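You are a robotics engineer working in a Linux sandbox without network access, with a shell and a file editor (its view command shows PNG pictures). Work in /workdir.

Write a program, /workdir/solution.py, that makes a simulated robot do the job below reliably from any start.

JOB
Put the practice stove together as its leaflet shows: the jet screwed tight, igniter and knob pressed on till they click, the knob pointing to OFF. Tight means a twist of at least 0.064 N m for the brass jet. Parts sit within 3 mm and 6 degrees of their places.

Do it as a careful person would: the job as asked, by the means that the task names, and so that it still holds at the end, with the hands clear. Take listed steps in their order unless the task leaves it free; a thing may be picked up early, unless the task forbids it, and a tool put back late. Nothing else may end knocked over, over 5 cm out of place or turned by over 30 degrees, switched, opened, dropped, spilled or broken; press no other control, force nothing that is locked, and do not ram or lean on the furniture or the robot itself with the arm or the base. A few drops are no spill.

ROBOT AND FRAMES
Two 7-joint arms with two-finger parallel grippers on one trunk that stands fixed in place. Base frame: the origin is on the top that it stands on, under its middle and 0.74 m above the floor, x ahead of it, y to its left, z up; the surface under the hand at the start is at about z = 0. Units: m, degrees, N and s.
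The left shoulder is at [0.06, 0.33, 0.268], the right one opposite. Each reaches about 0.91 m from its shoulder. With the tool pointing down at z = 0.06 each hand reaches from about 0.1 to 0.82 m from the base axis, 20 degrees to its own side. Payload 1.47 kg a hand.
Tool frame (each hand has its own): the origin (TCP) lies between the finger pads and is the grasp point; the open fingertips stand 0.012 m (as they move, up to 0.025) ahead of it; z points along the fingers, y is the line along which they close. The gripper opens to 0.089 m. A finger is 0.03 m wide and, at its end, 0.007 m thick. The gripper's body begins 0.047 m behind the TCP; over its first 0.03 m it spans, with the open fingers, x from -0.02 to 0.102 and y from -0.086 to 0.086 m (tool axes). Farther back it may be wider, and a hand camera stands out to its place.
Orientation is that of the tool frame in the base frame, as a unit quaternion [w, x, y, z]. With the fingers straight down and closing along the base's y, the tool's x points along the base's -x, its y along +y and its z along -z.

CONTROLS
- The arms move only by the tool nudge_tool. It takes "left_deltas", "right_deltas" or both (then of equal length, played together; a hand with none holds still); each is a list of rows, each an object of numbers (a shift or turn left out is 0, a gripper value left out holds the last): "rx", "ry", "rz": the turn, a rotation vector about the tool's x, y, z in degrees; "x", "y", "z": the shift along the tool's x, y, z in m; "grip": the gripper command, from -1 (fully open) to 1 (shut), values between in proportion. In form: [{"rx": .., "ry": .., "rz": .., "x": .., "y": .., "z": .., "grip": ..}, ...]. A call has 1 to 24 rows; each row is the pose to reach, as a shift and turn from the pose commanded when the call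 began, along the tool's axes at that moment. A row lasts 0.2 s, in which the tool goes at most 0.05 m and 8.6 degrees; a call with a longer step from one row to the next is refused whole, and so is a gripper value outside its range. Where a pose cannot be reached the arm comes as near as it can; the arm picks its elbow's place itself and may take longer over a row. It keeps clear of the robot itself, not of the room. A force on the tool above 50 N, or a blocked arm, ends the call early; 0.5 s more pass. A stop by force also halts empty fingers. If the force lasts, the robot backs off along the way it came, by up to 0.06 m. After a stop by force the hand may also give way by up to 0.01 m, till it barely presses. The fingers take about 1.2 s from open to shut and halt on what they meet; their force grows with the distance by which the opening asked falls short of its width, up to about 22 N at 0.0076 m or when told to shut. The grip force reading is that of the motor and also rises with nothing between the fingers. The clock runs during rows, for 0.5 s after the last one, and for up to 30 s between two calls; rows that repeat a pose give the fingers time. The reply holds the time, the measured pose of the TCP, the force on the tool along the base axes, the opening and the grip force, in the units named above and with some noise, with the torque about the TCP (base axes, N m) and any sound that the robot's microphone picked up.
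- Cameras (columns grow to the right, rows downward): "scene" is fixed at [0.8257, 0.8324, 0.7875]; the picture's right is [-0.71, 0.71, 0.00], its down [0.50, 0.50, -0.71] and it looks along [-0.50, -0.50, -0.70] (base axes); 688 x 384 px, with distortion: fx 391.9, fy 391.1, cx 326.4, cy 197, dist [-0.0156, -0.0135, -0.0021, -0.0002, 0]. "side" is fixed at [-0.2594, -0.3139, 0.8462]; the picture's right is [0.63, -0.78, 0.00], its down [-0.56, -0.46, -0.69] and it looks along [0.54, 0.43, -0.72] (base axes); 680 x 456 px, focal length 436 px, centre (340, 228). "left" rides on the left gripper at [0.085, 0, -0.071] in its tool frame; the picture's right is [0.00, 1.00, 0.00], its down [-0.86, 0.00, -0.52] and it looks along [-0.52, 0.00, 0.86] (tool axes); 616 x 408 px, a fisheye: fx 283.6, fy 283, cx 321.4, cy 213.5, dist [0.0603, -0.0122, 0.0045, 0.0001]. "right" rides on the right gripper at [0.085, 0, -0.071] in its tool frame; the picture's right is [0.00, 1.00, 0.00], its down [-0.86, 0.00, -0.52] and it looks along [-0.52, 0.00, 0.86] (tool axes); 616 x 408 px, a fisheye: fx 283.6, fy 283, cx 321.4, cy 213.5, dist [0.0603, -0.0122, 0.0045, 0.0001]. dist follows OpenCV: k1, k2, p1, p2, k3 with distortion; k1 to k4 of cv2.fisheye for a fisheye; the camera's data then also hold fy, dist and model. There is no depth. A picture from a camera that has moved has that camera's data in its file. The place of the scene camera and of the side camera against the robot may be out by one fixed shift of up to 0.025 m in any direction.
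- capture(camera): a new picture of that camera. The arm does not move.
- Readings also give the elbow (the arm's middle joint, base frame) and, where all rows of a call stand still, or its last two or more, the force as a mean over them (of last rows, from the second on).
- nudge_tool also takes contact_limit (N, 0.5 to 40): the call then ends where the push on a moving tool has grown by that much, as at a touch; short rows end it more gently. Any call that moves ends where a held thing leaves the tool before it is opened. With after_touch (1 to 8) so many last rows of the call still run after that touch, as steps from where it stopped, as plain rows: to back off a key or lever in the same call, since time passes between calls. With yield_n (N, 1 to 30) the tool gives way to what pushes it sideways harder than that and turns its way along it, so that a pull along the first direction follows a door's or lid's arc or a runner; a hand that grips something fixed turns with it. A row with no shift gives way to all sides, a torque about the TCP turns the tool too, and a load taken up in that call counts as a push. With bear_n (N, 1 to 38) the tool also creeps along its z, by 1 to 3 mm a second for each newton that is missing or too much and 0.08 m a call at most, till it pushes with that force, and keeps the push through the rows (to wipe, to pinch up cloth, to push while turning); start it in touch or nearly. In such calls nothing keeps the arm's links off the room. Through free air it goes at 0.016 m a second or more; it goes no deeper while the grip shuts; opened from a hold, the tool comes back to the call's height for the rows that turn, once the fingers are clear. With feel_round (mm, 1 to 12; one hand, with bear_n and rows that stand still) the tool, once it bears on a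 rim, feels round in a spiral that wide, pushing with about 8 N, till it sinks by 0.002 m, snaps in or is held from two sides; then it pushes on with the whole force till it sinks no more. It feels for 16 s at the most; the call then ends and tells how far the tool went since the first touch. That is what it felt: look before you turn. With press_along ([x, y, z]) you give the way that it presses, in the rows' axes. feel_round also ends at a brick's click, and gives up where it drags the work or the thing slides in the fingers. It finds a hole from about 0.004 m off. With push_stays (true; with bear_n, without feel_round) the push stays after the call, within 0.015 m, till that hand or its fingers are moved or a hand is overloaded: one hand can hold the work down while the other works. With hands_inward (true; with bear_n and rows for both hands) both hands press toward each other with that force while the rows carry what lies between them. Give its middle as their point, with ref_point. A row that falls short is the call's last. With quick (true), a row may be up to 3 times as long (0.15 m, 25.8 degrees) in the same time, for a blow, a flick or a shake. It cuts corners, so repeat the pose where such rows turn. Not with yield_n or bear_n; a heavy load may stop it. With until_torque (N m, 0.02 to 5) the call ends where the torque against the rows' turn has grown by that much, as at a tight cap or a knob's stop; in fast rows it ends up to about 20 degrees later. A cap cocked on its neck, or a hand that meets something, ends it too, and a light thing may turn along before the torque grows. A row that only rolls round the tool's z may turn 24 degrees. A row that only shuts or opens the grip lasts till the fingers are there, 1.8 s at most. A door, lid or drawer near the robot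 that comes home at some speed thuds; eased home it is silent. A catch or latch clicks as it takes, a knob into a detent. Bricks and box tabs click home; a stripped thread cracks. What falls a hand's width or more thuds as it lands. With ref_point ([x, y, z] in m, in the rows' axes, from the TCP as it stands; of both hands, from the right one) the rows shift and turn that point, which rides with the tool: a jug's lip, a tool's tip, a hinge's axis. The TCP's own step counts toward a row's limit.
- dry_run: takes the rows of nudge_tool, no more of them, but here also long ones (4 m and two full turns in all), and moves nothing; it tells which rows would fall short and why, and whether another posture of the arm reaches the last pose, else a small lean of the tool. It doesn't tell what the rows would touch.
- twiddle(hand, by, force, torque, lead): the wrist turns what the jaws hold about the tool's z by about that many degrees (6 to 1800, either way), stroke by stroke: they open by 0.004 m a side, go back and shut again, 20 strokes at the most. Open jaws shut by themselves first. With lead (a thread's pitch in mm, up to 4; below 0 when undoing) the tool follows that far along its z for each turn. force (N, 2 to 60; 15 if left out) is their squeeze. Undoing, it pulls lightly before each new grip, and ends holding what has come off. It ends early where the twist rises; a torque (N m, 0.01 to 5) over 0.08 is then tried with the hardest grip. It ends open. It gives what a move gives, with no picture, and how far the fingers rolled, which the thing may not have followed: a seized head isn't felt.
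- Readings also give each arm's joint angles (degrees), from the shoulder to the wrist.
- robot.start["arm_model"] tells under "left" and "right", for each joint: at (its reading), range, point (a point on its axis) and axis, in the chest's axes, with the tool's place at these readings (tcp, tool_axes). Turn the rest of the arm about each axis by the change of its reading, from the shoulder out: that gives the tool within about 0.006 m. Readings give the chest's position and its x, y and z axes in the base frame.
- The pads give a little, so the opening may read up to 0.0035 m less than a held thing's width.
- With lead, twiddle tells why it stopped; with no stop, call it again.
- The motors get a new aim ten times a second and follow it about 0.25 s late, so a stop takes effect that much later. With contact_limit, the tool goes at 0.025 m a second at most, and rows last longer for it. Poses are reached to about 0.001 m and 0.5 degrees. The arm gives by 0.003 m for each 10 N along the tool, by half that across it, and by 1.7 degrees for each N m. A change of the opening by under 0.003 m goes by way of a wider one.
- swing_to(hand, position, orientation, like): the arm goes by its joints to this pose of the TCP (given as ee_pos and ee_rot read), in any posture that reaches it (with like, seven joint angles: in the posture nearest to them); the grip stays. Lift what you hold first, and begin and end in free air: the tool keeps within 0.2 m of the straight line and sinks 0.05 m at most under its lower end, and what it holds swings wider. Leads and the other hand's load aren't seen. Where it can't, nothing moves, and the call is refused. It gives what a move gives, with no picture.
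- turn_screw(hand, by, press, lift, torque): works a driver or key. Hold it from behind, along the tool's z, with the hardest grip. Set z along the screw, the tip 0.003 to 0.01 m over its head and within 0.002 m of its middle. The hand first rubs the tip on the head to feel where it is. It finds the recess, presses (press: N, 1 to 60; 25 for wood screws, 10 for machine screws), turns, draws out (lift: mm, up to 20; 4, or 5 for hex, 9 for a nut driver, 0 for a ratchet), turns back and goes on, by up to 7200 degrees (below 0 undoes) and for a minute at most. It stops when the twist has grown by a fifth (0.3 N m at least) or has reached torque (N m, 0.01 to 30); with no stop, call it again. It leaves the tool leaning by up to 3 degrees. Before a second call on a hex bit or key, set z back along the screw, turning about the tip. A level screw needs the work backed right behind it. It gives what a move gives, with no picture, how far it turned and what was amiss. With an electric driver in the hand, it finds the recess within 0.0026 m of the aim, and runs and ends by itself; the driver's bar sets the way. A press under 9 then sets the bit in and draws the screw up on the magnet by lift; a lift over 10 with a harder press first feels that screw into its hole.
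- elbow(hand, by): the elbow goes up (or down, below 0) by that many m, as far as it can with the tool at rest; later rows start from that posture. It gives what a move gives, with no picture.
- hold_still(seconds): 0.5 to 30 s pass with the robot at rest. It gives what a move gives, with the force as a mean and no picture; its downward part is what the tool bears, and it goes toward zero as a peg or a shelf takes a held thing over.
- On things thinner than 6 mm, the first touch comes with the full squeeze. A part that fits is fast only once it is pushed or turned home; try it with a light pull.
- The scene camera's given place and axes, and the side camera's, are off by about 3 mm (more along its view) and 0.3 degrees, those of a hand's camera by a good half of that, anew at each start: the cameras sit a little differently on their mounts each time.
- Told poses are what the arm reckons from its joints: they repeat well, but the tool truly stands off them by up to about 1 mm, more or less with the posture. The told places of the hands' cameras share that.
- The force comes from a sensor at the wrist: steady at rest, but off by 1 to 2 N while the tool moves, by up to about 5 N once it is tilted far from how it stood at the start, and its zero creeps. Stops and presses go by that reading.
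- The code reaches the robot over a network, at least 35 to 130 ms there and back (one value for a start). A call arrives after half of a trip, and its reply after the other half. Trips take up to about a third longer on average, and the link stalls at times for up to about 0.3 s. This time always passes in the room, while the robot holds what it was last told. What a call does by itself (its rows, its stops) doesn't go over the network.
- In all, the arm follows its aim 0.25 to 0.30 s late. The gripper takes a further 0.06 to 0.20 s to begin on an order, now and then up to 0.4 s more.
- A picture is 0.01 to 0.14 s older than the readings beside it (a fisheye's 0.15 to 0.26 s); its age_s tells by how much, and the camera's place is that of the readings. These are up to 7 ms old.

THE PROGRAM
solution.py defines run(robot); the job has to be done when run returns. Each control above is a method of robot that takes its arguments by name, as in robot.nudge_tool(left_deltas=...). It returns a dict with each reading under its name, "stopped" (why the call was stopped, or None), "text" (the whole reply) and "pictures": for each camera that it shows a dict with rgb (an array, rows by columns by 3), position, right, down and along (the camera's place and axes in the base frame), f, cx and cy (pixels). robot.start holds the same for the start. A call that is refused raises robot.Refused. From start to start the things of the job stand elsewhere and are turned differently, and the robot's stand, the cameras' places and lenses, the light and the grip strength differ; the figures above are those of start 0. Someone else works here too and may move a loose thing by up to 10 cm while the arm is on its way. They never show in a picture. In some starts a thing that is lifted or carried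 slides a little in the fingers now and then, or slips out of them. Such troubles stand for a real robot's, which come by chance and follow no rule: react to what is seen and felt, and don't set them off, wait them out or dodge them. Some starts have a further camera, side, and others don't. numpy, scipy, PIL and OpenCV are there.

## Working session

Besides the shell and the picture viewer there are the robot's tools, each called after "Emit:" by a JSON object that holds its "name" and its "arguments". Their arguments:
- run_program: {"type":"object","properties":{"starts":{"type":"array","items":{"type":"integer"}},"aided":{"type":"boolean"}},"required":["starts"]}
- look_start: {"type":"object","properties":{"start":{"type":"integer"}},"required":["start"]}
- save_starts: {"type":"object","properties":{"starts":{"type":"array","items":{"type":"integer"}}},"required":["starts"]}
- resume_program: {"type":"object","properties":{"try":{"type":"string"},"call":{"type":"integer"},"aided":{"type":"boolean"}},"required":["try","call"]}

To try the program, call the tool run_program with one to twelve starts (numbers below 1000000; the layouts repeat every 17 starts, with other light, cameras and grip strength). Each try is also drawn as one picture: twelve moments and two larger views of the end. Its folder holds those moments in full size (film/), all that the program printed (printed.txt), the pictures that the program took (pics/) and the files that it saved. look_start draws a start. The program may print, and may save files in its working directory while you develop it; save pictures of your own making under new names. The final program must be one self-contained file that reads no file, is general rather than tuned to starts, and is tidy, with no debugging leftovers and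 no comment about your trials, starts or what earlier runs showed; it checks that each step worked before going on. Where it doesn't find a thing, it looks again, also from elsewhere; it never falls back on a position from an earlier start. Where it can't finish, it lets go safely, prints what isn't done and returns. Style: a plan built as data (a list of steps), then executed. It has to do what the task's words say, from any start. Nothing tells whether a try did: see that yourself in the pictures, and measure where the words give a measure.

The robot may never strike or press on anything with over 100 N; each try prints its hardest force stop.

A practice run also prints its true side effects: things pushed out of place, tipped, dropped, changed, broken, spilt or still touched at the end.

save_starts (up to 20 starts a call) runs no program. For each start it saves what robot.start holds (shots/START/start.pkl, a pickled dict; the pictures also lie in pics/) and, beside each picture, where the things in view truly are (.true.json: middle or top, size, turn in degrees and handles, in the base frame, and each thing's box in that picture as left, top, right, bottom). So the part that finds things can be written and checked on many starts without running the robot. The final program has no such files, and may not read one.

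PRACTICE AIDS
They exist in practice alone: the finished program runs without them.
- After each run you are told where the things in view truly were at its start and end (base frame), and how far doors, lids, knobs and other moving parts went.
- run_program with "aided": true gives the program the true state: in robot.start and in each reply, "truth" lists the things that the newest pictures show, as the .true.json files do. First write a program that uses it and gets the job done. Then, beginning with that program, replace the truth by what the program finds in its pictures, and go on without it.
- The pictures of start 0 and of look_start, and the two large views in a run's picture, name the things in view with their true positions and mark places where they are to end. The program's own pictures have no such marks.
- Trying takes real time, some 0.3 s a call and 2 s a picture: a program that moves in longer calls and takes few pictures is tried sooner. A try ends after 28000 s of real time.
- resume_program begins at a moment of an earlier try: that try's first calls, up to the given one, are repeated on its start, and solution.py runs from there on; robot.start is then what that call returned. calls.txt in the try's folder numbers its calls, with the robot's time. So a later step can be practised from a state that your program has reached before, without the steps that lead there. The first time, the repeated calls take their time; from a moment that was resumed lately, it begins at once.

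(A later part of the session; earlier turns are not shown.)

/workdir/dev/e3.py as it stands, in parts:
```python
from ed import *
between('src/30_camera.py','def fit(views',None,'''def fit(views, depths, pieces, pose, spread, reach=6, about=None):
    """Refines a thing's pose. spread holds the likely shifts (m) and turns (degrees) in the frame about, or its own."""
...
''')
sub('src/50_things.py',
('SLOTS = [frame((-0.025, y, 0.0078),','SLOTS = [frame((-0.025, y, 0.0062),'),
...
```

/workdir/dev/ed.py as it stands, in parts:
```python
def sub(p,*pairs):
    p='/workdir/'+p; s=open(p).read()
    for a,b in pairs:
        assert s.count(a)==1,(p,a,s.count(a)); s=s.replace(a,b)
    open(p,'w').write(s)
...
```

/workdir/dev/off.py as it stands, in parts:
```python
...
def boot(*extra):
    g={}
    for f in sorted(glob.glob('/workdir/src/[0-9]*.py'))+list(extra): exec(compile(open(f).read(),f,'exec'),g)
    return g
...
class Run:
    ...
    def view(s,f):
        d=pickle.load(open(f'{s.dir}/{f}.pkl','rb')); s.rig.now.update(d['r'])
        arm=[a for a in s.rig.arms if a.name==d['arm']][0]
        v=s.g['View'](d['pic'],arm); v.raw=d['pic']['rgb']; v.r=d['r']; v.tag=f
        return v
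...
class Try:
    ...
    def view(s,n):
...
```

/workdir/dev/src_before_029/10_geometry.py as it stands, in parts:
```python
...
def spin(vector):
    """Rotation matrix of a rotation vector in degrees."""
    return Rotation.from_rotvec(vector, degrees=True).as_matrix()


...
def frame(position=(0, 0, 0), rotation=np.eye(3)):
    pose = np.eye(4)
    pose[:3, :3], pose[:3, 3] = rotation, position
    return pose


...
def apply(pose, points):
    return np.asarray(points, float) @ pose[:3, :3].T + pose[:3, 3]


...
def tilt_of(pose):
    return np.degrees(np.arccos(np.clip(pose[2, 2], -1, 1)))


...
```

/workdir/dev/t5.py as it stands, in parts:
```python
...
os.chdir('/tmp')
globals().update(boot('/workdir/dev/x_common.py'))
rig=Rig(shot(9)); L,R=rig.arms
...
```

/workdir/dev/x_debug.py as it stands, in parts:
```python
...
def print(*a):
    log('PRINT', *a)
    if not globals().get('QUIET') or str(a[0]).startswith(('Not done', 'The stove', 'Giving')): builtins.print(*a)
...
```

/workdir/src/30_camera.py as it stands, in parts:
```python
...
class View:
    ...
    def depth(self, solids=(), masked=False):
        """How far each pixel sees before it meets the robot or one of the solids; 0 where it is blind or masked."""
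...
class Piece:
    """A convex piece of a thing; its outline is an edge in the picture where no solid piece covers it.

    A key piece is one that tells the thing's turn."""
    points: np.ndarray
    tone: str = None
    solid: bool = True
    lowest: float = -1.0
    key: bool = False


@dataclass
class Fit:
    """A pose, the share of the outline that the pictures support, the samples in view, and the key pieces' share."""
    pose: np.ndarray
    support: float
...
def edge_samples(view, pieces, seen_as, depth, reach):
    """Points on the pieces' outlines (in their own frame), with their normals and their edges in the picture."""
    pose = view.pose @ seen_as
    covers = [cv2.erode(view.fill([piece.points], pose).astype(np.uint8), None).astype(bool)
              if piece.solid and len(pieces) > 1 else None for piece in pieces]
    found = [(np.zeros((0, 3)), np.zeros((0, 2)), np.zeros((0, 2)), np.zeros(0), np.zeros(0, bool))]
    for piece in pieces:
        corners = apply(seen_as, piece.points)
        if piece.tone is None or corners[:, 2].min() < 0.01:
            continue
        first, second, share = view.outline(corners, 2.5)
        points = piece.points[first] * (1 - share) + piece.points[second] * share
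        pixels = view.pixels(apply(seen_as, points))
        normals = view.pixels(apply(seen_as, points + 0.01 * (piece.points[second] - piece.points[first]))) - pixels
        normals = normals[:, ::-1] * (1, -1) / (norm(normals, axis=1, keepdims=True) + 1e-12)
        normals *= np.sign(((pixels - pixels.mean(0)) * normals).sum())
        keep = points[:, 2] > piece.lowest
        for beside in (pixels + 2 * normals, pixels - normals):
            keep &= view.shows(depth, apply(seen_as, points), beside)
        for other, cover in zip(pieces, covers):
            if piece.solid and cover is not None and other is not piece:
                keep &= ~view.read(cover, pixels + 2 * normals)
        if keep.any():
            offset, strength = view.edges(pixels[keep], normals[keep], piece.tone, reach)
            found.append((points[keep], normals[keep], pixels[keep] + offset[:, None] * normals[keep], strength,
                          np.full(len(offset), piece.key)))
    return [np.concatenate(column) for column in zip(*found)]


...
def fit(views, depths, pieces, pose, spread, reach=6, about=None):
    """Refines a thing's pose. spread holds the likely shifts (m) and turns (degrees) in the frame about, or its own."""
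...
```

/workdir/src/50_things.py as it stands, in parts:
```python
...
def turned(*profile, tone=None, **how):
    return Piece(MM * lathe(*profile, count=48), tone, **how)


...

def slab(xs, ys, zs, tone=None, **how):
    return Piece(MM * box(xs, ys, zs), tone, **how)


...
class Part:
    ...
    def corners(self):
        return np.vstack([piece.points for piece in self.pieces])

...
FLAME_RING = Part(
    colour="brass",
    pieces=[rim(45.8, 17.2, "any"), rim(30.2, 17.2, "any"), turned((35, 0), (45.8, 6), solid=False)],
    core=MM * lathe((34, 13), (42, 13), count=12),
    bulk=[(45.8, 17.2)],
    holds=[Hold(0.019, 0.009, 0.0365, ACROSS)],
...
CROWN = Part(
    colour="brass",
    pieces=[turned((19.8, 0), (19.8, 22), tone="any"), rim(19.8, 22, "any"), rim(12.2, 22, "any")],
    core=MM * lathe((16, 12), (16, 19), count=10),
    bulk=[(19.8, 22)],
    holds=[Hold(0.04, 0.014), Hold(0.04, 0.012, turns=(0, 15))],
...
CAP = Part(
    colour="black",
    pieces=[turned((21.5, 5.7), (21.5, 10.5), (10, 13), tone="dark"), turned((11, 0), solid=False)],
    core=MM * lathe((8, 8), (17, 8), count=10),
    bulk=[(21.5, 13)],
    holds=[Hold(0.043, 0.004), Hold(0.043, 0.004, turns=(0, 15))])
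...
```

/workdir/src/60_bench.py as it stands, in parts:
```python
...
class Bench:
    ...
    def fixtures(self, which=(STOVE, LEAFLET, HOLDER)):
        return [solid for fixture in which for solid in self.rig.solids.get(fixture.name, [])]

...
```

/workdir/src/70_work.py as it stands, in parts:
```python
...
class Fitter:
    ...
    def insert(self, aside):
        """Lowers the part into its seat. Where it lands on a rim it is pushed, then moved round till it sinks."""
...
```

View /workdir/v/a.png

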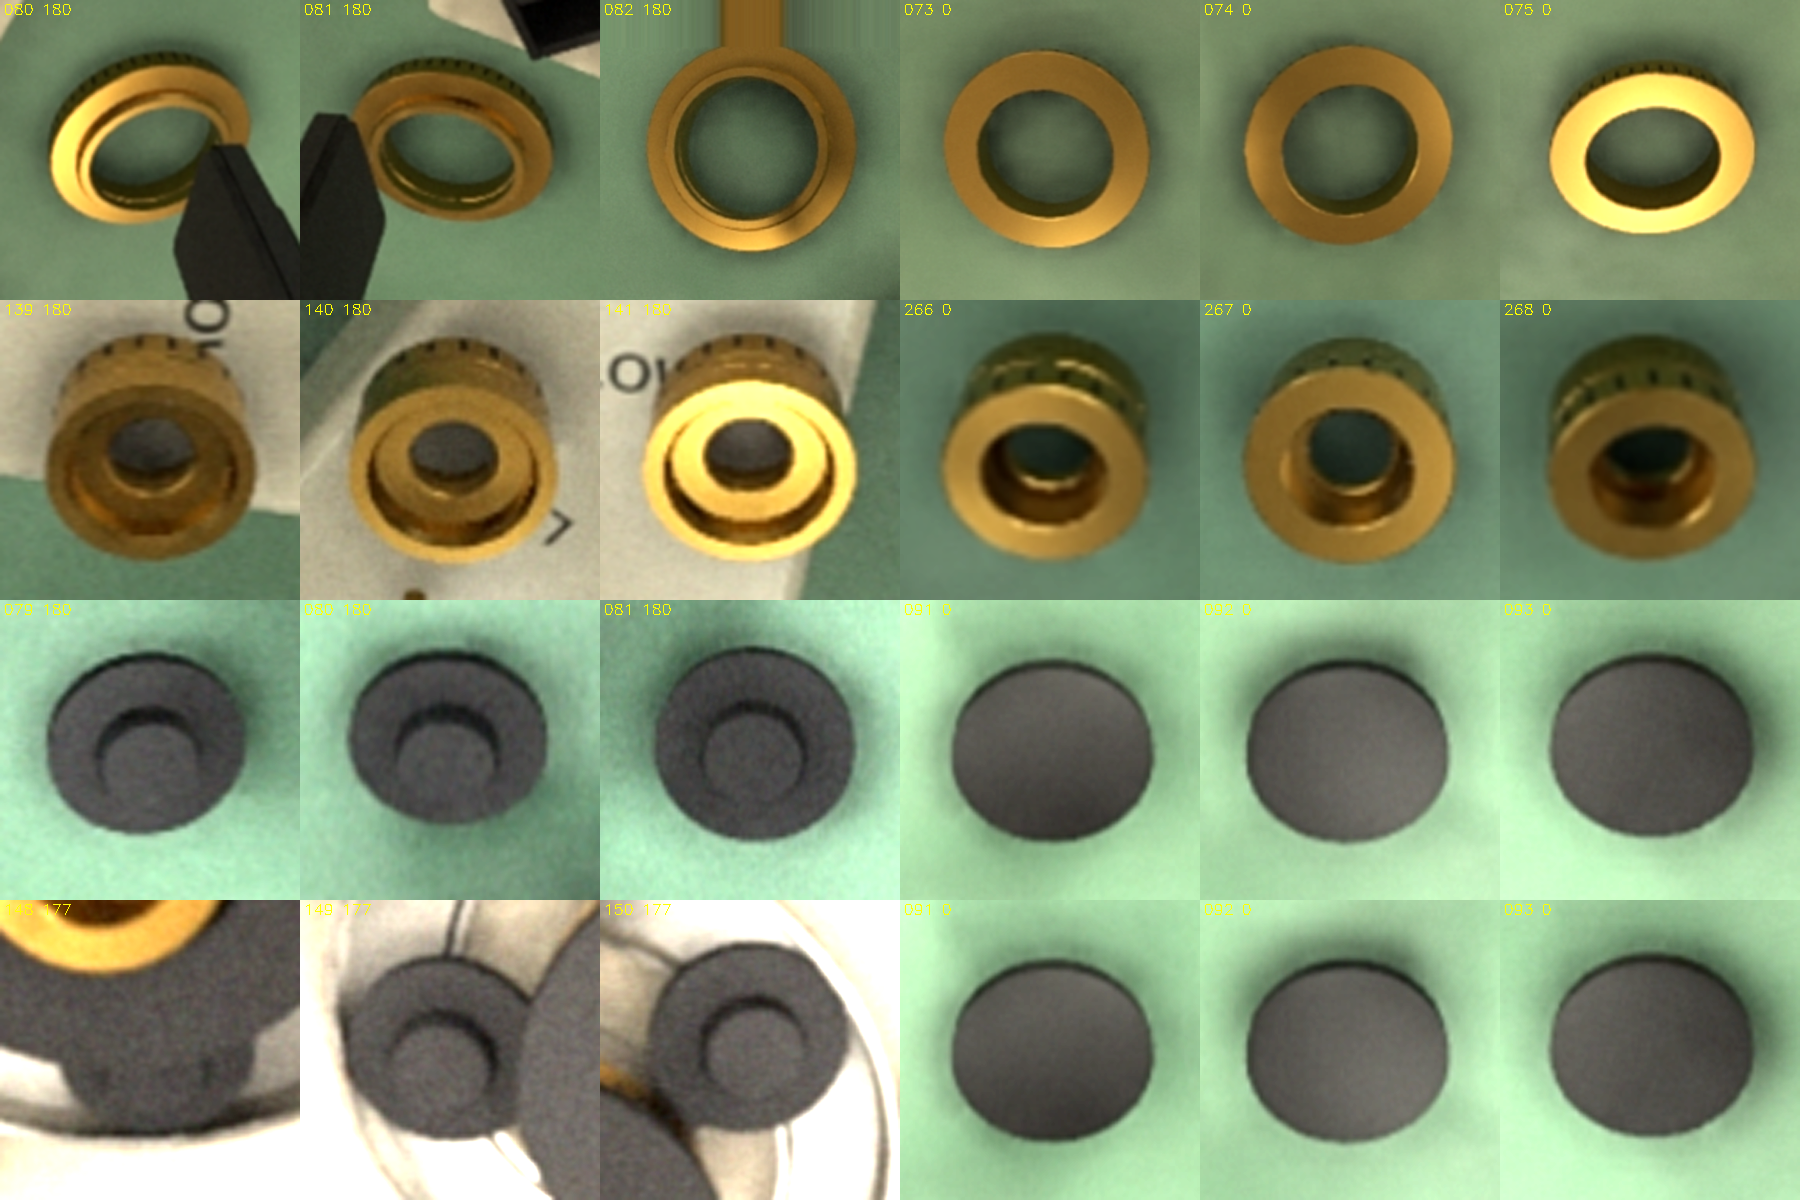

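```bash
cd /workdir/dev; cp -r ../src src_before_031; cat > /tmp/e.py <<'EOF'
import sys; sys.path.insert(0,'/workdir/dev')
from ed import *
sub('src/30_camera.py',
('''    A key piece is one that tells the thing's turn."""''','''    One that is not solid is a line on the thing's top, or under it. A key piece tells how the thing is turned."""'''),
("""    key: bool = False

""",'''    key: bool = False
    under: bool = False

    def faces(self, eye):
        return self.solid or (eye[2] < self.points[0, 2]) == self.under

'''),
("""        if piece.tone is None or corners[:, 2].min() < 0.01:""","""        if piece.tone is None or corners[:, 2].min() < 0.01 or not piece.faces(inv(seen_as)[:3, 3]):"""))
sub('src/50_things.py',
("""def slab(xs""","""def under_rim(radius, height, key=False):
    return turned((radius, height), tone="any", solid=False, key=key, under=True)


def slab(xs"""))
EOF
python3 /tmp/e.py; cat > u6.py <<'EOF'
from off import *
g=boot(); globals().update(g); np.set_printoptions(precision=2,suppress=True,linewidth=200)
for run,ns,name,part,base,rs in (('023_start63',(80,81,82),'brass flame ring',FLAME_RING,[under_rim(45.8,6)],np.arange(28,38,.5)),('023_start63',(83,84,85),'brass flame ring',FLAME_RING,[under_rim(45.8,6)],np.arange(28,38,.5)),
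        ('023_start63',(139,140,141),'brass crown',CROWN,[CROWN.pieces[0],under_rim(19.8,0)],np.arange(11,18,.5)),('023_start67',(79,80,81),'crown cap',CAP,CAP.pieces[:1],np.arange(8,14,.5)),('023_start58',(148,149,150),'crown cap',CAP,CAP.pieces[:1],np.arange(8,14,.5))):
    t=Try(g,run); V=[t.view(n) for n in ns]; D=[v.depth(t.bench.fixtures()) for v in V]
    T=[x for x in V[0].r['truth'] if x['name']==name][0]
    P=frame(T['centre'],spin((180,0,0)))@frame(-part.middle); f=fit(V,D,base,P,(.002,.002,.002,3,3,0))
    print(name,T['size'],'%.2f'%f.support,(apply(f.pose,part.middle)-T['centre'])*1000,tilt_of(f.pose))
    print('   ',' '.join('%.1f:%.2f'%(r,fit(V,D,[under_rim(r,0)],f.pose,(0,0,0,0,0,0),2).support) for r in rs))
    if part is FLAME_RING: print('   outer',' '.join('%.1f:%.2f'%(z,fit(V,D,[under_rim(45.8,z),under_rim(34,0),under_rim(30.2,0)],P,(.002,.002,.0005,1,1,0),4).support) for z in np.arange(3,9,.5)))
EOF
OMP_NUM_THREADS=1 python3 u6.py
```

```text
brass flame ring [0.092, 0.092, 0.018] 0.97 [-0.23  1.09 -0.78] 179.9184977343007
    28.0:0.14 28.5:0.36 29.0:0.43 29.5:0.78 30.0:0.88 30.5:0.90 31.0:0.84 31.5:0.78 32.0:0.42 32.5:0.22 33.0:0.53 33.5:0.72 34.0:0.77 34.5:0.64 35.0:0.62 35.5:0.40 36.0:0.55 36.5:0.44 37.0:0.21 37.5:0.20
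   outer 3.0:0.63 3.5:0.64 4.0:0.62 4.5:0.71 5.0:0.79 5.5:0.87 6.0:0.89 6.5:0.90 7.0:0.90 7.5:0.86 8.0:0.79 8.5:0.74
brass flame ring [0.092, 0.092, 0.018] 0.96 [-0.05  0.73 -0.23] 179.57366212580183
    28.0:0.33 28.5:0.16 29.0:0.76 29.5:0.97 30.0:0.99 30.5:0.99 31.0:0.91 31.5:0.90 32.0:0.63 32.5:0.37 33.0:0.67 33.5:0.74 34.0:0.74 34.5:0.70 35.0:0.61 35.5:0.32 36.0:0.36 36.5:0.32 37.0:0.20 37.5:0.25
   outer 3.0:0.54 3.5:0.60 4.0:0.67 4.5:0.71 5.0:0.79 5.5:0.86 6.0:0.91 6.5:0.91 7.0:0.88 7.5:0.83 8.0:0.75 8.5:0.71
brass crown [0.04, 0.04, 0.022] 0.89 [ 0.09  0.36 -0.65] 179.9014575210158
    11.0:0.28 11.5:0.32 12.0:0.36 12.5:0.38 13.0:0.34 13.5:0.38 14.0:0.36 14.5:0.31 15.0:0.44 15.5:0.63 16.0:0.72 16.5:0.77 17.0:0.79 17.5:0.77
crown cap [0.043, 0.043, 0.013] 1.00 [-0.74 -0.39 -0.83] 179.8567361715566
    8.0:0.05 8.5:0.29 9.0:0.74 9.5:0.79 10.0:0.75 10.5:0.73 11.0:0.70 11.5:0.15 12.0:0.27 12.5:0.23 13.0:0.19 13.5:0.15
crown cap [0.043, 0.043, 0.013] 0.59 [ 1.01 -1.32 -0.19] 178.59622968278222
    8.0:0.04 8.5:0.13 9.0:0.48 9.5:0.61 10.0:0.60 10.5:0.60 11.0:0.48 11.5:0.10 12.0:0.26 12.5:0.21 13.0:0.24 13.5:0.17
```

```bash
cd /workdir; ls; wc -l src/*.py; cat dev/build.sh; cat src/00_head.py src/10_geometry.py src/20_kinematics.py
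```

```text
dev
pics
runs
shots
solution.py
src
start0
v
   11 src/00_head.py
   75 src/10_geometry.py
  152 src/20_kinematics.py
  273 src/30_camera.py
   84 src/35_search.py
  331 src/40_motion.py
  292 src/50_things.py
  335 src/60_bench.py
  364 src/70_work.py
   81 src/90_plan.py
 1998 total
#!/bin/bash
# usage: build.sh extra files...
cd /workdir; cat src/[0-9]*.py "$@" > solution.py; python3 -c "import ast;ast.parse(open('/workdir/solution.py').read())"
import itertools
from dataclasses import dataclass, field, replace

import cv2
import numpy as np
from numpy.linalg import inv, norm
from scipy import ndimage
from scipy.sparse.csgraph import dijkstra
from scipy.spatial import ConvexHull
from scipy.spatial.transform import Rotation

# ---------------------------------------------------------------- geometry

UP = np.array([0.0, 0.0, 1.0])
TOOL_DOWN = np.diag([-1.0, 1.0, -1.0])


def spin(vector):
    """Rotation matrix of a rotation vector in degrees."""
    return Rotation.from_rotvec(vector, degrees=True).as_matrix()


def unspin(matrix):
    return Rotation.from_matrix(matrix).as_rotvec(degrees=True)


def frame(position=(0, 0, 0), rotation=np.eye(3)):
    pose = np.eye(4)
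    pose[:3, :3], pose[:3, 3] = rotation, position
    return pose


def upright(x=0.0, y=0.0, z=0.0, yaw=0.0):
    return frame((x, y, z), spin((0, 0, yaw)))


def tool_pose(position, yaw, pitch=0.0, roll=0.0):
    """Fingers down; at yaw 0 the camera sits toward -x, and a pitch of 31 makes it look straight down."""
    return frame(position, spin((0, 0, yaw)) @ TOOL_DOWN @ spin((0, pitch, 0)) @ spin((roll, 0, 0)))


def moved(pose, shift):
    """The pose shifted along the axes that it is given in."""
    return frame(pose[:3, 3] + shift, pose[:3, :3])


def drawn_back(tool, rise=0.0):
    """A leaning tool drawn back along its fingers, then raised."""
    return moved(tool, rise * UP - 0.025 * norm(tool[:2, 2]) * tool[:3, 2])


def apply(pose, points):
    return np.asarray(points, float) @ pose[:3, :3].T + pose[:3, 3]


def yaw_of(pose):
    return np.degrees(np.arctan2(pose[1, 0], pose[0, 0]))


def tilt_of(pose):
    return np.degrees(np.arccos(np.clip(pose[2, 2], -1, 1)))


def wrap(angle):
    return (angle + 180.0) % 360.0 - 180.0


def apart(a, b):
    """Level distance between two poses."""
    return norm(a[:2, 3] - b[:2, 3])


def circle(radius, z, x=0.0, y=0.0, count=36):
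    angle = np.linspace(0, 2 * np.pi, count, endpoint=False)
    return np.c_[x + radius * np.cos(angle), y + radius * np.sin(angle), np.full(count, z)]


def lathe(*profile, x=0.0, y=0.0, count=36):
    """Corners of a round body with these (radius, height) pairs."""
    return np.vstack([circle(radius, z, x, y, count) for radius, z in profile])


def box(xs, ys, zs):
    return np.array(list(itertools.product(xs, ys, zs)), float)


# ---------------------------------------------------------------- the arms' shape and reach

FULL_OPENING = 0.089
FINGER_HALF_WIDTH = 0.015

# Balls round the right arm as it stands straight up: link, x, y, z from the shoulder, radius. The left mirrors it.
ARM_BALLS = np.array([
    (0, 0, 0, -0.27, 0.064), (0, -0.06, 0, -0.24, 0.035), (0, 0, 0, -0.22, 0.05), (0, 0, 0, -0.19, 0.05),
    (0, 0, 0, -0.16, 0.05), (0, 0, 0, -0.13, 0.05), (1, 0, 0, -0.1, 0.05), (1, 0, 0, -0.07, 0.05),
    (1, 0, 0, -0.035, 0.052), (1, 0, 0, 0, 0.054), (2, 0, 0.06, 0, 0.058), (2, 0, 0.065, 0.06, 0.052),
    (2, 0, 0.055, 0.11, 0.055), (2, 0, 0, 0.12, 0.05), (2, 0, 0, 0.175, 0.05), (3, 0.015, -0.01, 0.235, 0.056),
    (3, 0.0525, 0.005, 0.293, 0.056), (4, 0.0525, -0.055, 0.293, 0.055), (4, 0.01, -0.055, 0.345, 0.055),
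    (4, -0.025, -0.02, 0.39, 0.056), (4, -0.025, 0, 0.44, 0.046), (5, -0.025, -0.005, 0.49, 0.045),
    (5, -0.025, -0.05, 0.535, 0.04), (5, -0.025, -0.06, 0.585, 0.038), (5, -0.025, -0.05, 0.635, 0.042),
    (6, -0.03, 0, 0.635, 0.046), (6, -0.07, 0, 0.64, 0.046), (6, -0.101, 0, 0.625, 0.044),
    (6, -0.101, 0, 0.67, 0.044)])
# Balls round the gripper's body and its camera: x, y, z in the tool frame, radius.
HAND_BALLS = np.array([
    (0, 0, -0.175, 0.045), (0, -0.012, -0.135, 0.042), (0, 0.012, -0.135, 0.042), (0, -0.02, -0.1, 0.037),
    (0, 0.02, -0.1, 0.037), (-0.04, 0, -0.1, 0.027), (0.055, 0, -0.113, 0.012), (0.093, 0, -0.084, 0.024),
    *((x, y, -0.062, 0.017) for x in (-0.013, 0.013) for y in (-0.038, -0.013, 0.013, 0.038))])


def fingertip(opening):
    """How far the fingertips stand ahead of the TCP; they swing on 55 mm links."""
    return 0.0253 - 1.05 * (0.055 - np.sqrt(0.055 ** 2 - (opening / 2 - 0.01) ** 2))


def hand_balls(opening):
    tip, side = fingertip(opening), opening / 2
    knuckle = np.array([np.interp(opening, (0, 0.045, 0.089), values)
                        for values in ((0.044, 0.064, 0.078), (-0.042, -0.049, -0.067))])
    root = np.array([side + 0.009, tip - 0.05])
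    finger = [(x, side + 0.004, tip - 0.009, 0.005) for x in (-0.011, 0, 0.011)]
    finger += [(x, side + 0.006, tip - back, 0.008) for x in (-0.008, 0.008) for back in (0.02, 0.034)]
    finger += [(0, *(root + share * (knuckle - root)), 0.012) for share in (0, 0.5, 1)]
    return np.vstack([HAND_BALLS, finger, np.array(finger) * (1, -1, 1, 1)])


@dataclass
class Solid:
    """A box, or an upright cylinder, that the arms keep clear of."""
    pose: np.ndarray
    half: tuple
    round: bool = False

    @staticmethod
    def block(pose, xs, ys, zs):
        low, high = np.array([xs, ys, zs]).T
        return Solid(pose @ frame((low + high) / 2), (high - low) / 2)

    @staticmethod
    def drum(pose, radius, height):
        return Solid(pose @ upright(z=height / 2), (radius, radius, height / 2), True)

    def distance(self, points):
        local = np.abs((points - self.pose[:3, 3]) @ self.pose[:3, :3])
        if self.round:
            local = np.stack([np.hypot(local[..., 0], local[..., 1]), local[..., 2]], -1)
        gap = local - self.half[-local.shape[-1]:]
        return norm(np.maximum(gap, 0), axis=-1) + np.minimum(gap.max(-1), 0)


TRUNK = [Solid.drum(upright(), 0.054, 0.09), Solid.block(upright(), (-0.12, 0.045), (-0.035, 0.035), (0.05, 0.16)),
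         Solid.drum(upright(-0.085), 0.06, 0.9)]


class Chain:
    """Kinematics of one arm, for many postures at once. Angles are the joints' readings."""

    def __init__(self, start, name):
        model = start["arm_model"][name]
        chest = frame(start["chest position"], np.array(start["chest axes"]).T)
        self.limits = np.array(model["range"], float)
        self.points = apply(chest, model["point"])
        self.axes = np.array(model["axis"]) @ chest[:3, :3].T
        self.axes /= norm(self.axes, axis=1, keepdims=True)
        self.tcp = chest @ frame(model["tcp"], Rotation.from_matrix(np.array(model["tool_axes"]).T).as_matrix())
        straight = self.links(-np.array([model["at"]]))[0]
        self.points = np.array([apply(link, point) for link, point in zip(straight, self.points)])
        self.axes = np.array([link[:3, :3] @ axis for link, axis in zip(straight, self.axes)])
        self.tcp = straight[-1] @ self.tcp
        self.shoulder = self.points[0]
        self.sense = np.sign(self.axes[0, 2])

    def links(self, postures):
        """How each of the eight links has moved from the straight posture."""
        links = np.tile(np.eye(4), (len(postures), 8, 1, 1))
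        for joint, (point, axis) in enumerate(zip(self.points, self.axes)):
            angle = np.radians(postures[:, joint])[:, None, None]
            cross = np.cross(np.eye(3), axis)
            step = links[:, joint + 1]
            step[:, :3, :3] += np.sin(angle) * cross + (1 - np.cos(angle)) * (cross @ cross)
            step[:, :3, 3] = point - step[:, :3, :3] @ point
            links[:, joint + 1] = links[:, joint] @ step
        return links

    def pose(self, posture):
        return self.links(np.array([posture]))[0, -1] @ self.tcp

    def points_at(self, postures):
        """Where the TCP is in each of the postures."""
        return (self.links(postures)[:, -1] @ self.tcp)[:, :3, 3]

    def solve(self, poses, seeds, rounds=30):
        """Postures near the seeds, with the third joint kept, and which of them reach their poses."""
        postures, free = np.array(seeds, float), [0, 1, 3, 4, 5, 6]
        for _ in range(rounds):
            links = self.links(postures)
            tool = links[:, -1] @ self.tcp
            turn = Rotation.from_matrix(poses[:, :3, :3] @ tool[:, :3, :3].transpose(0, 2, 1)).as_rotvec()
            error = np.c_[poses[:, :3, 3] - tool[:, :3, 3], 0.25 * turn]
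            links = links[:, free]
            axes = np.einsum("njab,jb->nja", links[..., :3, :3], self.axes[free])
            points = np.einsum("njab,jb->nja", links[..., :3, :3], self.points[free]) + links[..., :3, 3]
            slope = np.concatenate([np.cross(axes, tool[:, None, :3, 3] - points), 0.25 * axes], axis=2)
            step = np.linalg.solve(slope @ slope.transpose(0, 2, 1) + 2e-4 * np.eye(6), slope @ error[..., None])
            step = np.degrees(step[..., 0])
            postures[:, free] += step * np.minimum(1, 25 / (np.abs(step).max(1, keepdims=True) + 1e-9))
        postures[:, ::2] = wrap(postures[:, ::2])
        return postures, (norm(error, axis=1) < 2e-4) & (self.play(postures) > 4) & (postures[:, 3] > 25)

    def play(self, postures):
        """Degrees to the nearest joint limit."""
        return np.minimum(postures - self.limits[:, 0], self.limits[:, 1] - postures).min(-1)

    def postures_for(self, poses, twists=(0, -25, 25, -55, 55), wrists=(0, 165, -165)):
        """Postures that reach the poses, and the index of the pose for each."""
        index, seeds = [], []
        for number, pose in enumerate(poses):
            offset = pose[:3, 3] - 0.25 * pose[:3, 2] - self.shoulder
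            bearing = np.degrees(np.arctan2(offset[1], offset[0]))
            lean = np.interp(norm(offset[:2]), (0.15, 0.4, 0.7), (-45, -10, 50))
            bend = np.interp(norm(offset[:2]), (0.15, 0.4, 0.7), (165, 135, 55))
            for twist, wrist in itertools.product(twists, wrists):
                roll = self.sense * (bearing - yaw_of(pose)) + wrist
                seeds.append((self.sense * bearing - twist, lean, twist, bend, wrist,
                              (180 - lean - bend) * np.cos(np.radians(wrist)), roll))
                index.append(number)
        postures, good = self.solve(np.array(poses)[index], seeds)
        return postures[good], np.array(index)[good]

    def balls(self, postures, tool_balls):
        """Centres (posture, ball, 3) and radii of the balls round the arm, then of those that ride with the tool."""
        link = np.r_[ARM_BALLS[:, 0].astype(int), np.full(len(tool_balls), 7)]
        centres = np.vstack([ARM_BALLS[:, 1:4] * (1, self.sense, 1) + self.shoulder,
                             apply(self.tcp, tool_balls[:, :3])])
        links = self.links(postures)[:, link]
        return (np.einsum("nkab,kb->nka", links[..., :3, :3], centres) + links[..., :3, 3],
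                np.r_[ARM_BALLS[:, 4], tool_balls[:, 3]])
```

```bash
cd /workdir; cat src/30_camera.py src/35_search.py
```

```text
# ---------------------------------------------------------------- pictures

CAMERA_MOUNT = frame((0.085, 0, -0.071), np.array([[0, 1, 0], [-0.8555, 0, -0.5178], [-0.5178, 0, 0.8555]]).T)
TABLE_COLOUR = np.array([0.76, 1.0, 0.835])

# Which pixels may belong to a material, from their lightness and their shares of red and of blue against green.
COLOURS = {
    "table": lambda light, red, blue: (red < 0.88) & (blue > 0.66) & (blue < 0.97) & (light > 0.2),
    "brass": lambda light, red, blue: (blue < 0.62) & (red > 0.75) & (red < 1.7) & (light > 0.12),
    "wood": lambda light, red, blue: (red > 1.11) & (red < 1.7) & (blue > 0.5) & (blue < 0.85),
    "red": lambda light, red, blue: red > 1.5,
    "black": lambda light, red, blue: (red > 0.88) & (red < 1.2) & (blue > 0.8) & (light < 0.62) | (light < 0.2),
    "grey": lambda light, red, blue: (red > 0.88) & (red < 1.12) & (blue > 0.8) | (light < 0.2),
    "white": lambda light, red, blue: (red > 0.88) & (red < 1.12) & (blue > 0.8) & (light > 0.55),
    "pale": lambda light, red, blue: (red > 0.9) & (red < 1.15) & (blue > 0.72) & (light > 0.9),
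    "lightest": lambda light, red, blue: (red > 0.95) & (light > 0.6),
}
# Weights of red, green and blue that make a thing stand out against what lies round it.
TONES = {"dark": (-0.33, -0.34, -0.33), "light": (0.33, 0.34, 0.33), "brass": (1.0, 0.0, -1.0),
         "red": (1.0, -1.0, 0.0), "not green": (1.5, -2.5, 1.0)}


def camera_aimed(target, distance, yaw, pitch):
    """The tool pose whose camera looks at a point from this distance."""
    pose = tool_pose((0, 0, 0), yaw, pitch)
    return moved(pose, target - apply(pose @ CAMERA_MOUNT, (0, 0, distance)))


def finger_shape(opening):
    """Convex pieces that hold the two fingers, in the tool frame."""
    tip, side = fingertip(opening), opening / 2
    knuckle = np.interp(opening, (0, 0.045, 0.089), (0.044, 0.064, 0.078))
    pieces = [box((-0.015, 0.015), (side, side + 0.007), (tip - 0.05, tip)),
              box((-0.016, 0.016), (side + 0.002, side + 0.0135), (tip - 0.05, tip - 0.016)),
              np.vstack([box((-0.014, 0.014), (side + 0.003, side + 0.018), (tip - 0.06, tip - 0.04)),
                         box((-0.008, 0.012), (knuckle + 0.008,), (-0.075, -0.042))])]
    return pieces + [piece * (1, -1, 1) for piece in pieces]


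class View:
    """One picture of a hand's fisheye camera, with its colours set against the table's."""

    def __init__(self, picture, arm):
        self.arm = arm
        axes = np.array([picture["right"], picture["down"], picture["along"]]).T
        self.told = frame(picture["position"], Rotation.from_matrix(axes).as_matrix())
        self.tool, self.opening = arm.pose, arm.opening
        self.robot_balls = [each.chain.balls(each.posture[None], HAND_BALLS if each is not arm else NO_BALLS)
                            for each in arm.rig.arms]
        self.focal, self.centre = np.array([picture["f"], picture["fy"]]), np.array([picture["cx"], picture["cy"]])
        self.bend = np.array([picture["dist"][3], 0, picture["dist"][2], 0, picture["dist"][1], 0,
                              picture["dist"][0], 0, 1, 0])
        rgb = picture["rgb"].astype(np.float32)
        self.size = rgb.shape[:2]
        sample = rgb[::4, ::4].reshape(-1, 3)
        green = sample[(sample[:, 0] < 0.9 * sample[:, 1]) & (sample[:, 2] < 0.92 * sample[:, 1]) & (sample[:, 1] > 30)]
        if len(green) > 1500 or arm.balance is None:
            arm.balance = TABLE_COLOUR / np.median(green if len(green) else sample, axis=0)
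        self.rgb = rgb * arm.balance.astype(np.float32)
        self.masks = {}

    @property
    def pose(self):
        return self.told @ self.arm.mount_error

    def pixels(self, points):
        """Where points of the camera's frame appear."""
        across = norm(points[..., :2], axis=-1, keepdims=True) + 1e-12
        angle = np.minimum(np.arctan2(across, points[..., 2:]), 1.7)
        return self.centre + self.focal * points[..., :2] / across * np.polyval(self.bend, angle)

    def rays(self, pixels):
        """Directions in the base frame."""
        flat = (pixels - self.centre) / self.focal
        radius = norm(flat, axis=-1, keepdims=True) + 1e-12
        angles = np.linspace(0, 1.7, 300)
        angle = np.interp(radius, np.polyval(self.bend, angles), angles)
        return np.concatenate([flat / radius * np.sin(angle), np.cos(angle)], -1) @ self.pose[:3, :3].T

    def read(self, mask, pixels, outside=False):
        """The mask's values at these pixels."""
        column, row = np.rint(pixels[..., 0]).astype(int), np.rint(pixels[..., 1]).astype(int)
        inside = (column >= 0) & (row >= 0) & (column < self.size[1]) & (row < self.size[0])
        return np.where(inside, mask[row * inside, column * inside], outside)

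    def colour(self, name):
        if name.startswith("not "):
            return ~self.colour(name[4:])
        if name not in self.masks:
            red, green, blue = cv2.split(cv2.GaussianBlur(self.rgb, (0, 0), 0.8) + 0.01)
            self.masks[name] = COLOURS[name](green, red / green, blue / green)
        return self.masks[name]

    def shows(self, depth, points, pixels):
        """Which of the points (in the camera's frame) nothing hides at these pixels."""
        return self.read(depth, pixels, 0) > norm(points, axis=-1) - 0.005

    def tints(self, colour, points, depth):
        """For those of the points that are in view, whether they show this colour."""
        points = apply(inv(self.pose), points)
        pixels = self.pixels(points)
        return self.read(self.colour(colour), pixels[self.shows(depth, points, pixels)])

    def outline(self, points, spacing):
        """Even samples round a convex body given in the camera's frame, as weights of its corners."""
        ahead = (points / norm(points, axis=1, keepdims=True)).mean(0)
        across = np.cross(ahead, (0, 1, 0.01))
        flat = points @ np.c_[across, np.cross(ahead, across)] / np.maximum(points @ ahead, 1e-4)[:, None]
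        first = cv2.convexHull(flat.astype(np.float32), returnPoints=False)[:, 0]
        second = np.roll(first, -1)
        lengths = norm(self.pixels(points[second]) - self.pixels(points[first]), axis=1) + 1e-9
        ends = np.cumsum(lengths)
        along = np.linspace(0, ends[-1], max(24, int(ends[-1] / spacing)), endpoint=False)
        side = np.searchsorted(ends, along, side="right")
        return first[side], second[side], 1 - (ends[side] - along)[:, None] / lengths[side, None]

    def polygon(self, points, pose):
        points = apply(inv(self.pose) @ pose, points)
        first, second, share = self.outline(points, 2)
        return self.pixels(points[first] * (1 - share) + points[second] * share)

    def fill(self, bodies, pose, grow=0):
        """The pixels that convex bodies cover."""
        mask = np.zeros(self.size, np.uint8)
        for body in bodies:
            cv2.fillPoly(mask, [np.rint(self.polygon(body, pose) * 8).astype(np.int32)], 1, shift=3)
        if grow:
            mask = cv2.dilate(mask, cv2.getStructuringElement(cv2.MORPH_ELLIPSE, (2 * grow + 1, 2 * grow + 1)))
        return mask.astype(bool)

    def blind(self):
        """The pixels that show the gripper or the lens's dark border."""
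        row, column = np.indices(self.size)
        border = (np.hypot(column - self.centre[0], row - self.centre[1]) > 318) | (row > 378)
        return border | self.fill(finger_shape(self.opening), self.tool, 2 if self.arm.calibrated else 8)

    def depth(self, solids=(), masked=False):
        """How far each pixel sees before it meets the robot or one of the solids; 0 where it is blind or masked."""
        row, column = np.indices(self.size)[:, 1::3, 1::3]
        rays, eye = self.rays(np.stack([column, row], -1)).astype(np.float32), self.pose[:3, 3]
        depth = np.full(row.shape, 9.0)
        for solid in [*TRUNK, *solids]:
            start, way = apply(inv(solid.pose), eye), rays @ solid.pose[:3, :3] + 1e-12
            half = np.add(solid.half, (0.003, 0.003, 0))
            near, far = np.sort([(-half - start) / way, (half - start) / way], axis=0)
            near = np.maximum(near.max(-1), 0)
            depth = np.minimum(depth, np.where(near < far.min(-1), near, 9))
        for (centres,), radii in self.robot_balls:
            for centre, radius in zip(centres - eye, radii):
                along = rays @ centre
                hit = along > np.sqrt(max(centre @ centre - radius ** 2, 0))
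                depth[hit] = np.minimum(depth[hit], along[hit] - radius)
        depth = cv2.resize(depth.astype(np.float32), self.size[::-1], interpolation=cv2.INTER_NEAREST)
        return depth * ~(self.blind() | masked)

    def edges(self, pixels, normals, tone, reach):
        """How far out along each normal the strongest edge lies, and its strength."""
        steps = np.arange(-reach - 1, reach + 1.01, 0.25)
        profile = 0
        for aside in (-0.7, 0, 0.7):
            spots = ((pixels + aside * normals[:, ::-1] * (1, -1))[:, None]
                     + steps[:, None] * normals[:, None]).astype(np.float32)
            profile = profile + cv2.remap(self.rgb, spots[..., 0], spots[..., 1], cv2.INTER_CUBIC) / 3
        slope = 4 * ndimage.gaussian_filter1d(profile, 2.5, axis=1, order=1, mode="nearest")[:, 3:-3]
        slope = norm(slope, axis=2) / 1.7 if tone == "any" else -slope @ TONES[tone]
        before, peak, after = slope[:, :-2], slope[:, 1:-1], slope[:, 2:]
        best = (np.arange(len(slope)), np.where((peak >= before) & (peak >= after), peak, 0).argmax(1))
        before, peak, after = before[best], peak[best], after[best]
        offset = 0.125 * np.clip((before - after) / np.minimum(before - 2 * peak + after, -1e-9), -2, 2)
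        return steps[4:-4][best[1]] + offset, peak * (peak >= before) * (peak >= after)


# ---------------------------------------------------------------- fitting shapes to pictures

@dataclass
class Piece:
    """A convex piece of a thing; its outline is an edge in the picture where no solid piece covers it.

    One that is not solid is a line on the thing's top, or under it. A key piece tells how the thing is turned."""
    points: np.ndarray
    tone: str = None
    solid: bool = True
    lowest: float = -1.0
    key: bool = False
    under: bool = False

    def faces(self, eye):
        return self.solid or (eye[2] < self.points[0, 2]) == self.under


@dataclass
class Fit:
    """A pose, the share of the outline that the pictures support, the samples in view, and the key pieces' share."""
    pose: np.ndarray
    support: float
    count: int
    key_support: float


def nudged(change):
    return frame(change[:3], spin(change[3:6]))


def edge_samples(view, pieces, seen_as, depth, reach):
    """Points on the pieces' outlines (in their own frame), with their normals and their edges in the picture."""
    pose = view.pose @ seen_as
    covers = [cv2.erode(view.fill([piece.points], pose).astype(np.uint8), None).astype(bool)
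              if piece.solid and len(pieces) > 1 else None for piece in pieces]
    found = [(np.zeros((0, 3)), np.zeros((0, 2)), np.zeros((0, 2)), np.zeros(0), np.zeros(0, bool))]
    for piece in pieces:
        corners = apply(seen_as, piece.points)
        if piece.tone is None or corners[:, 2].min() < 0.01 or not piece.faces(inv(seen_as)[:3, 3]):
            continue
        first, second, share = view.outline(corners, 2.5)
        points = piece.points[first] * (1 - share) + piece.points[second] * share
        pixels = view.pixels(apply(seen_as, points))
        normals = view.pixels(apply(seen_as, points + 0.01 * (piece.points[second] - piece.points[first]))) - pixels
        normals = normals[:, ::-1] * (1, -1) / (norm(normals, axis=1, keepdims=True) + 1e-12)
        normals *= np.sign(((pixels - pixels.mean(0)) * normals).sum())
        keep = points[:, 2] > piece.lowest
        for beside in (pixels + 2 * normals, pixels - normals):
            keep &= view.shows(depth, apply(seen_as, points), beside)
        for other, cover in zip(pieces, covers):
            if piece.solid and cover is not None and other is not piece:
                keep &= ~view.read(cover, pixels + 2 * normals)
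        if keep.any():
            offset, strength = view.edges(pixels[keep], normals[keep], piece.tone, reach)
            found.append((points[keep], normals[keep], pixels[keep] + offset[:, None] * normals[keep], strength,
                          np.full(len(offset), piece.key)))
    return [np.concatenate(column) for column in zip(*found)]


def solve_outlines(views, depths, pieces, seen_as, spread, reach):
    """The changes that lay the pieces' outlines on the pictures' edges, and how well they then fit.

    seen_as(changes) gives the thing's pose in each camera's frame; spread is how large each change is likely to be."""
    spread, scaled = np.r_[spread, 0.3], np.zeros(len(spread) + 1)
    for reach in (*np.geomspace(reach, 2, 4), 2):
        samples = [edge_samples(view, pieces, pose, depth, reach)
                   for view, pose, depth in zip(views, seen_as(scaled * spread), depths)]
        trust = np.clip(np.concatenate([sample[3] for sample in samples]) / 0.03 - 0.5, 0, 1)

        def misses(guess):
            return np.concatenate([((view.pixels(apply(pose, points)) - edge) * normals).sum(1) + guess[-1] * spread[-1]
                                   for view, pose, (points, normals, edge, *_)
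                                   in zip(views, seen_as(guess * spread), samples)])

        miss = misses(scaled)
        slope = np.array([misses(scaled + 0.01 * unit) - miss for unit in np.eye(len(scaled))]).T / 0.01
        step = np.zeros(len(scaled))
        for width in np.geomspace(reach, 0.2 * reach, 10):
            weight = trust / (1 + ((miss + slope @ step) / width) ** 2)
            step = -np.linalg.solve(slope.T @ (slope * weight[:, None]) + np.eye(len(scaled)),
                                    slope.T @ (weight * miss) + scaled)
        scaled += step
    fitting = (np.abs(misses(scaled)) < 0.8) & (trust > 0.3)
    keys = fitting[np.concatenate([sample[4] for sample in samples])]
    support, key_support = fitting.sum() / max(len(fitting), 1), (keys.sum() + 1) / (len(keys) + 2)
    return (scaled * spread)[:-1], support, len(fitting), key_support


def fit(views, depths, pieces, pose, spread, reach=6, about=None):
    """Refines a thing's pose. spread holds the likely shifts (m) and turns (degrees) in the frame about, or its own."""
    about = pose if about is None else about

    def changed(change):
        return about @ nudged(change) @ inv(about) @ pose

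    change, *quality = solve_outlines(
        views, depths, pieces, lambda change: [inv(view.pose) @ changed(change) for view in views], spread, reach)
    return Fit(changed(change), *quality)


# ---------------------------------------------------------------- searching pictures

class Overhead:
    """Pictures laid together as maps of a stretch of the table, at any height."""

    def __init__(self, views, depths, middle, half, cell):
        self.views, self.depths, self.cell = views, depths, cell
        xs, ys = (centre + np.arange(-size, size, cell) for centre, size in zip(middle, half))
        self.grid = np.stack(np.meshgrid(xs, ys, 0, indexing="ij"), -1)[:, :, 0].astype(np.float32)
        self.levels = {}

    def tally(self, level):
        """How well the views show each cell at this level, and their votes for each colour."""
        seen, votes = 0, dict.fromkeys(COLOURS, 0)
        for view, depth in zip(self.views, self.depths):
            points = apply(inv(view.pose), self.grid + level * self.cell * UP).astype(np.float32)
            pixels = view.pixels(points).astype(np.float32)
            weight = (0.5 / norm(points, axis=-1)) ** 4 * view.shows(depth, points, pixels)
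            seen = seen + weight
            for colour in votes:
                mask = view.colour(colour).astype(np.float32)
                votes[colour] += weight * cv2.remap(mask, pixels, None, cv2.INTER_LINEAR)
        return seen, votes

    def layer(self, colour, level):
        """How surely each cell has this colour; a cell that no view shows gets a low guess."""
        if level not in self.levels:
            self.levels[level] = self.tally(level)
        seen, votes = self.levels[level]
        return ((seen - votes[colour[4:]] if colour.startswith("not ") else votes[colour]) + 0.003) / (seen + 0.01)

    def best(self, spots, yaws, allowed=True, height=0.0):
        """The likeliest place of a thing whose spots show these colours, as (score, pose)."""
        (rows, columns), layers, found = self.grid.shape[:2], {}, []
        for yaw in yaws:
            score = 1
            for colour, points in spots:
                total = np.zeros((rows, columns), np.float32)
                for row, column, level in np.rint(apply(upright(z=height, yaw=yaw), points) / self.cell).astype(int):
                    if (colour, level) not in layers:
                        layers[colour, level] = self.layer(colour, level)
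                    layer = layers[colour, level]
                    part = layer[max(row, 0):max(rows + row, 0), max(column, 0):max(columns + column, 0)]
                    total[max(-row, 0):, max(-column, 0):][:part.shape[0], :part.shape[1]] += part[:rows, :columns]
                score = score * total / len(points)
            score = cv2.GaussianBlur(score, (0, 0), 1) * allowed
            cell = np.unravel_index(score.argmax(), score.shape)
            found.append((score[cell], upright(*self.grid[cell][:2], height, yaw)))
        return max(found, key=lambda each: each[0])

    def tumble(self, colour, inside, outside, allowed, relief):
        """The likeliest poses of a thing that rests any way up on the relief, as (score, pose).

        A swarm of guesses climbs to them."""
        middle, chance = inside.mean(0), np.random.default_rng(0)
        points = (np.r_[inside, outside] - middle).astype(np.float32)
        size = norm(np.ptp(inside, axis=0)) + 0.015
        levels = np.arange((relief.max() + size) // self.cell + 1)
        votes = np.pad(np.stack([self.layer(colour, level) * allowed for level in levels], -1), 1)
        aloft = np.pad(self.cell * levels - relief[..., None], 1, mode="edge").astype(np.float32)
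        corner = self.grid[0, 0] - self.cell

        def score(turns, places):
            cells = (points @ turns.as_matrix().transpose(0, 2, 1) + (places - corner)[:, None]) / self.cell
            cells = tuple(np.clip(np.rint(cells).astype(int), 0, np.array(votes.shape) - 1).T)
            found, resting = votes[cells], np.clip(2 - aloft[cells][:len(inside)].min(0) / 0.015, 0, 1)
            return (found[:len(inside)] ** 2).mean(0) * (1 - found[len(inside):] ** 4).mean(0) * resting

        odds = (votes * (aloft < size)).ravel().astype(float) ** 8 + 1e-30
        anchors = np.c_[np.unravel_index(chance.choice(odds.size, 12000, p=odds / odds.sum()), votes.shape)]
        turns = Rotation.from_quat(chance.normal(size=(len(anchors), 4)))
        places = corner + anchors * self.cell - turns.apply(points[chance.integers(len(inside), size=len(anchors))])
        keep = np.argsort(-score(turns, places))[:150]
        for stride in np.geomspace(1, 0.08, 24):
            parents = np.repeat(keep, 30)
            noise = stride * chance.normal(size=(len(parents), 6)) * (np.arange(len(parents)) % 30 > 0)[:, None]
            turns = Rotation.from_rotvec(25 * noise[:, 3:], degrees=True) * turns[parents]
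            places = places[parents] + 0.15 * np.ptp(inside, axis=0).max() * noise[:, :3]
            scores = score(turns, places)
            keep = scores.reshape(-1, 30).argmax(1) + np.arange(0, len(scores), 30)
        return [(scores[each], frame(places[each], turns[each].as_matrix()) @ frame(-middle))
                for each in keep[np.argsort(-scores[keep])]]
```

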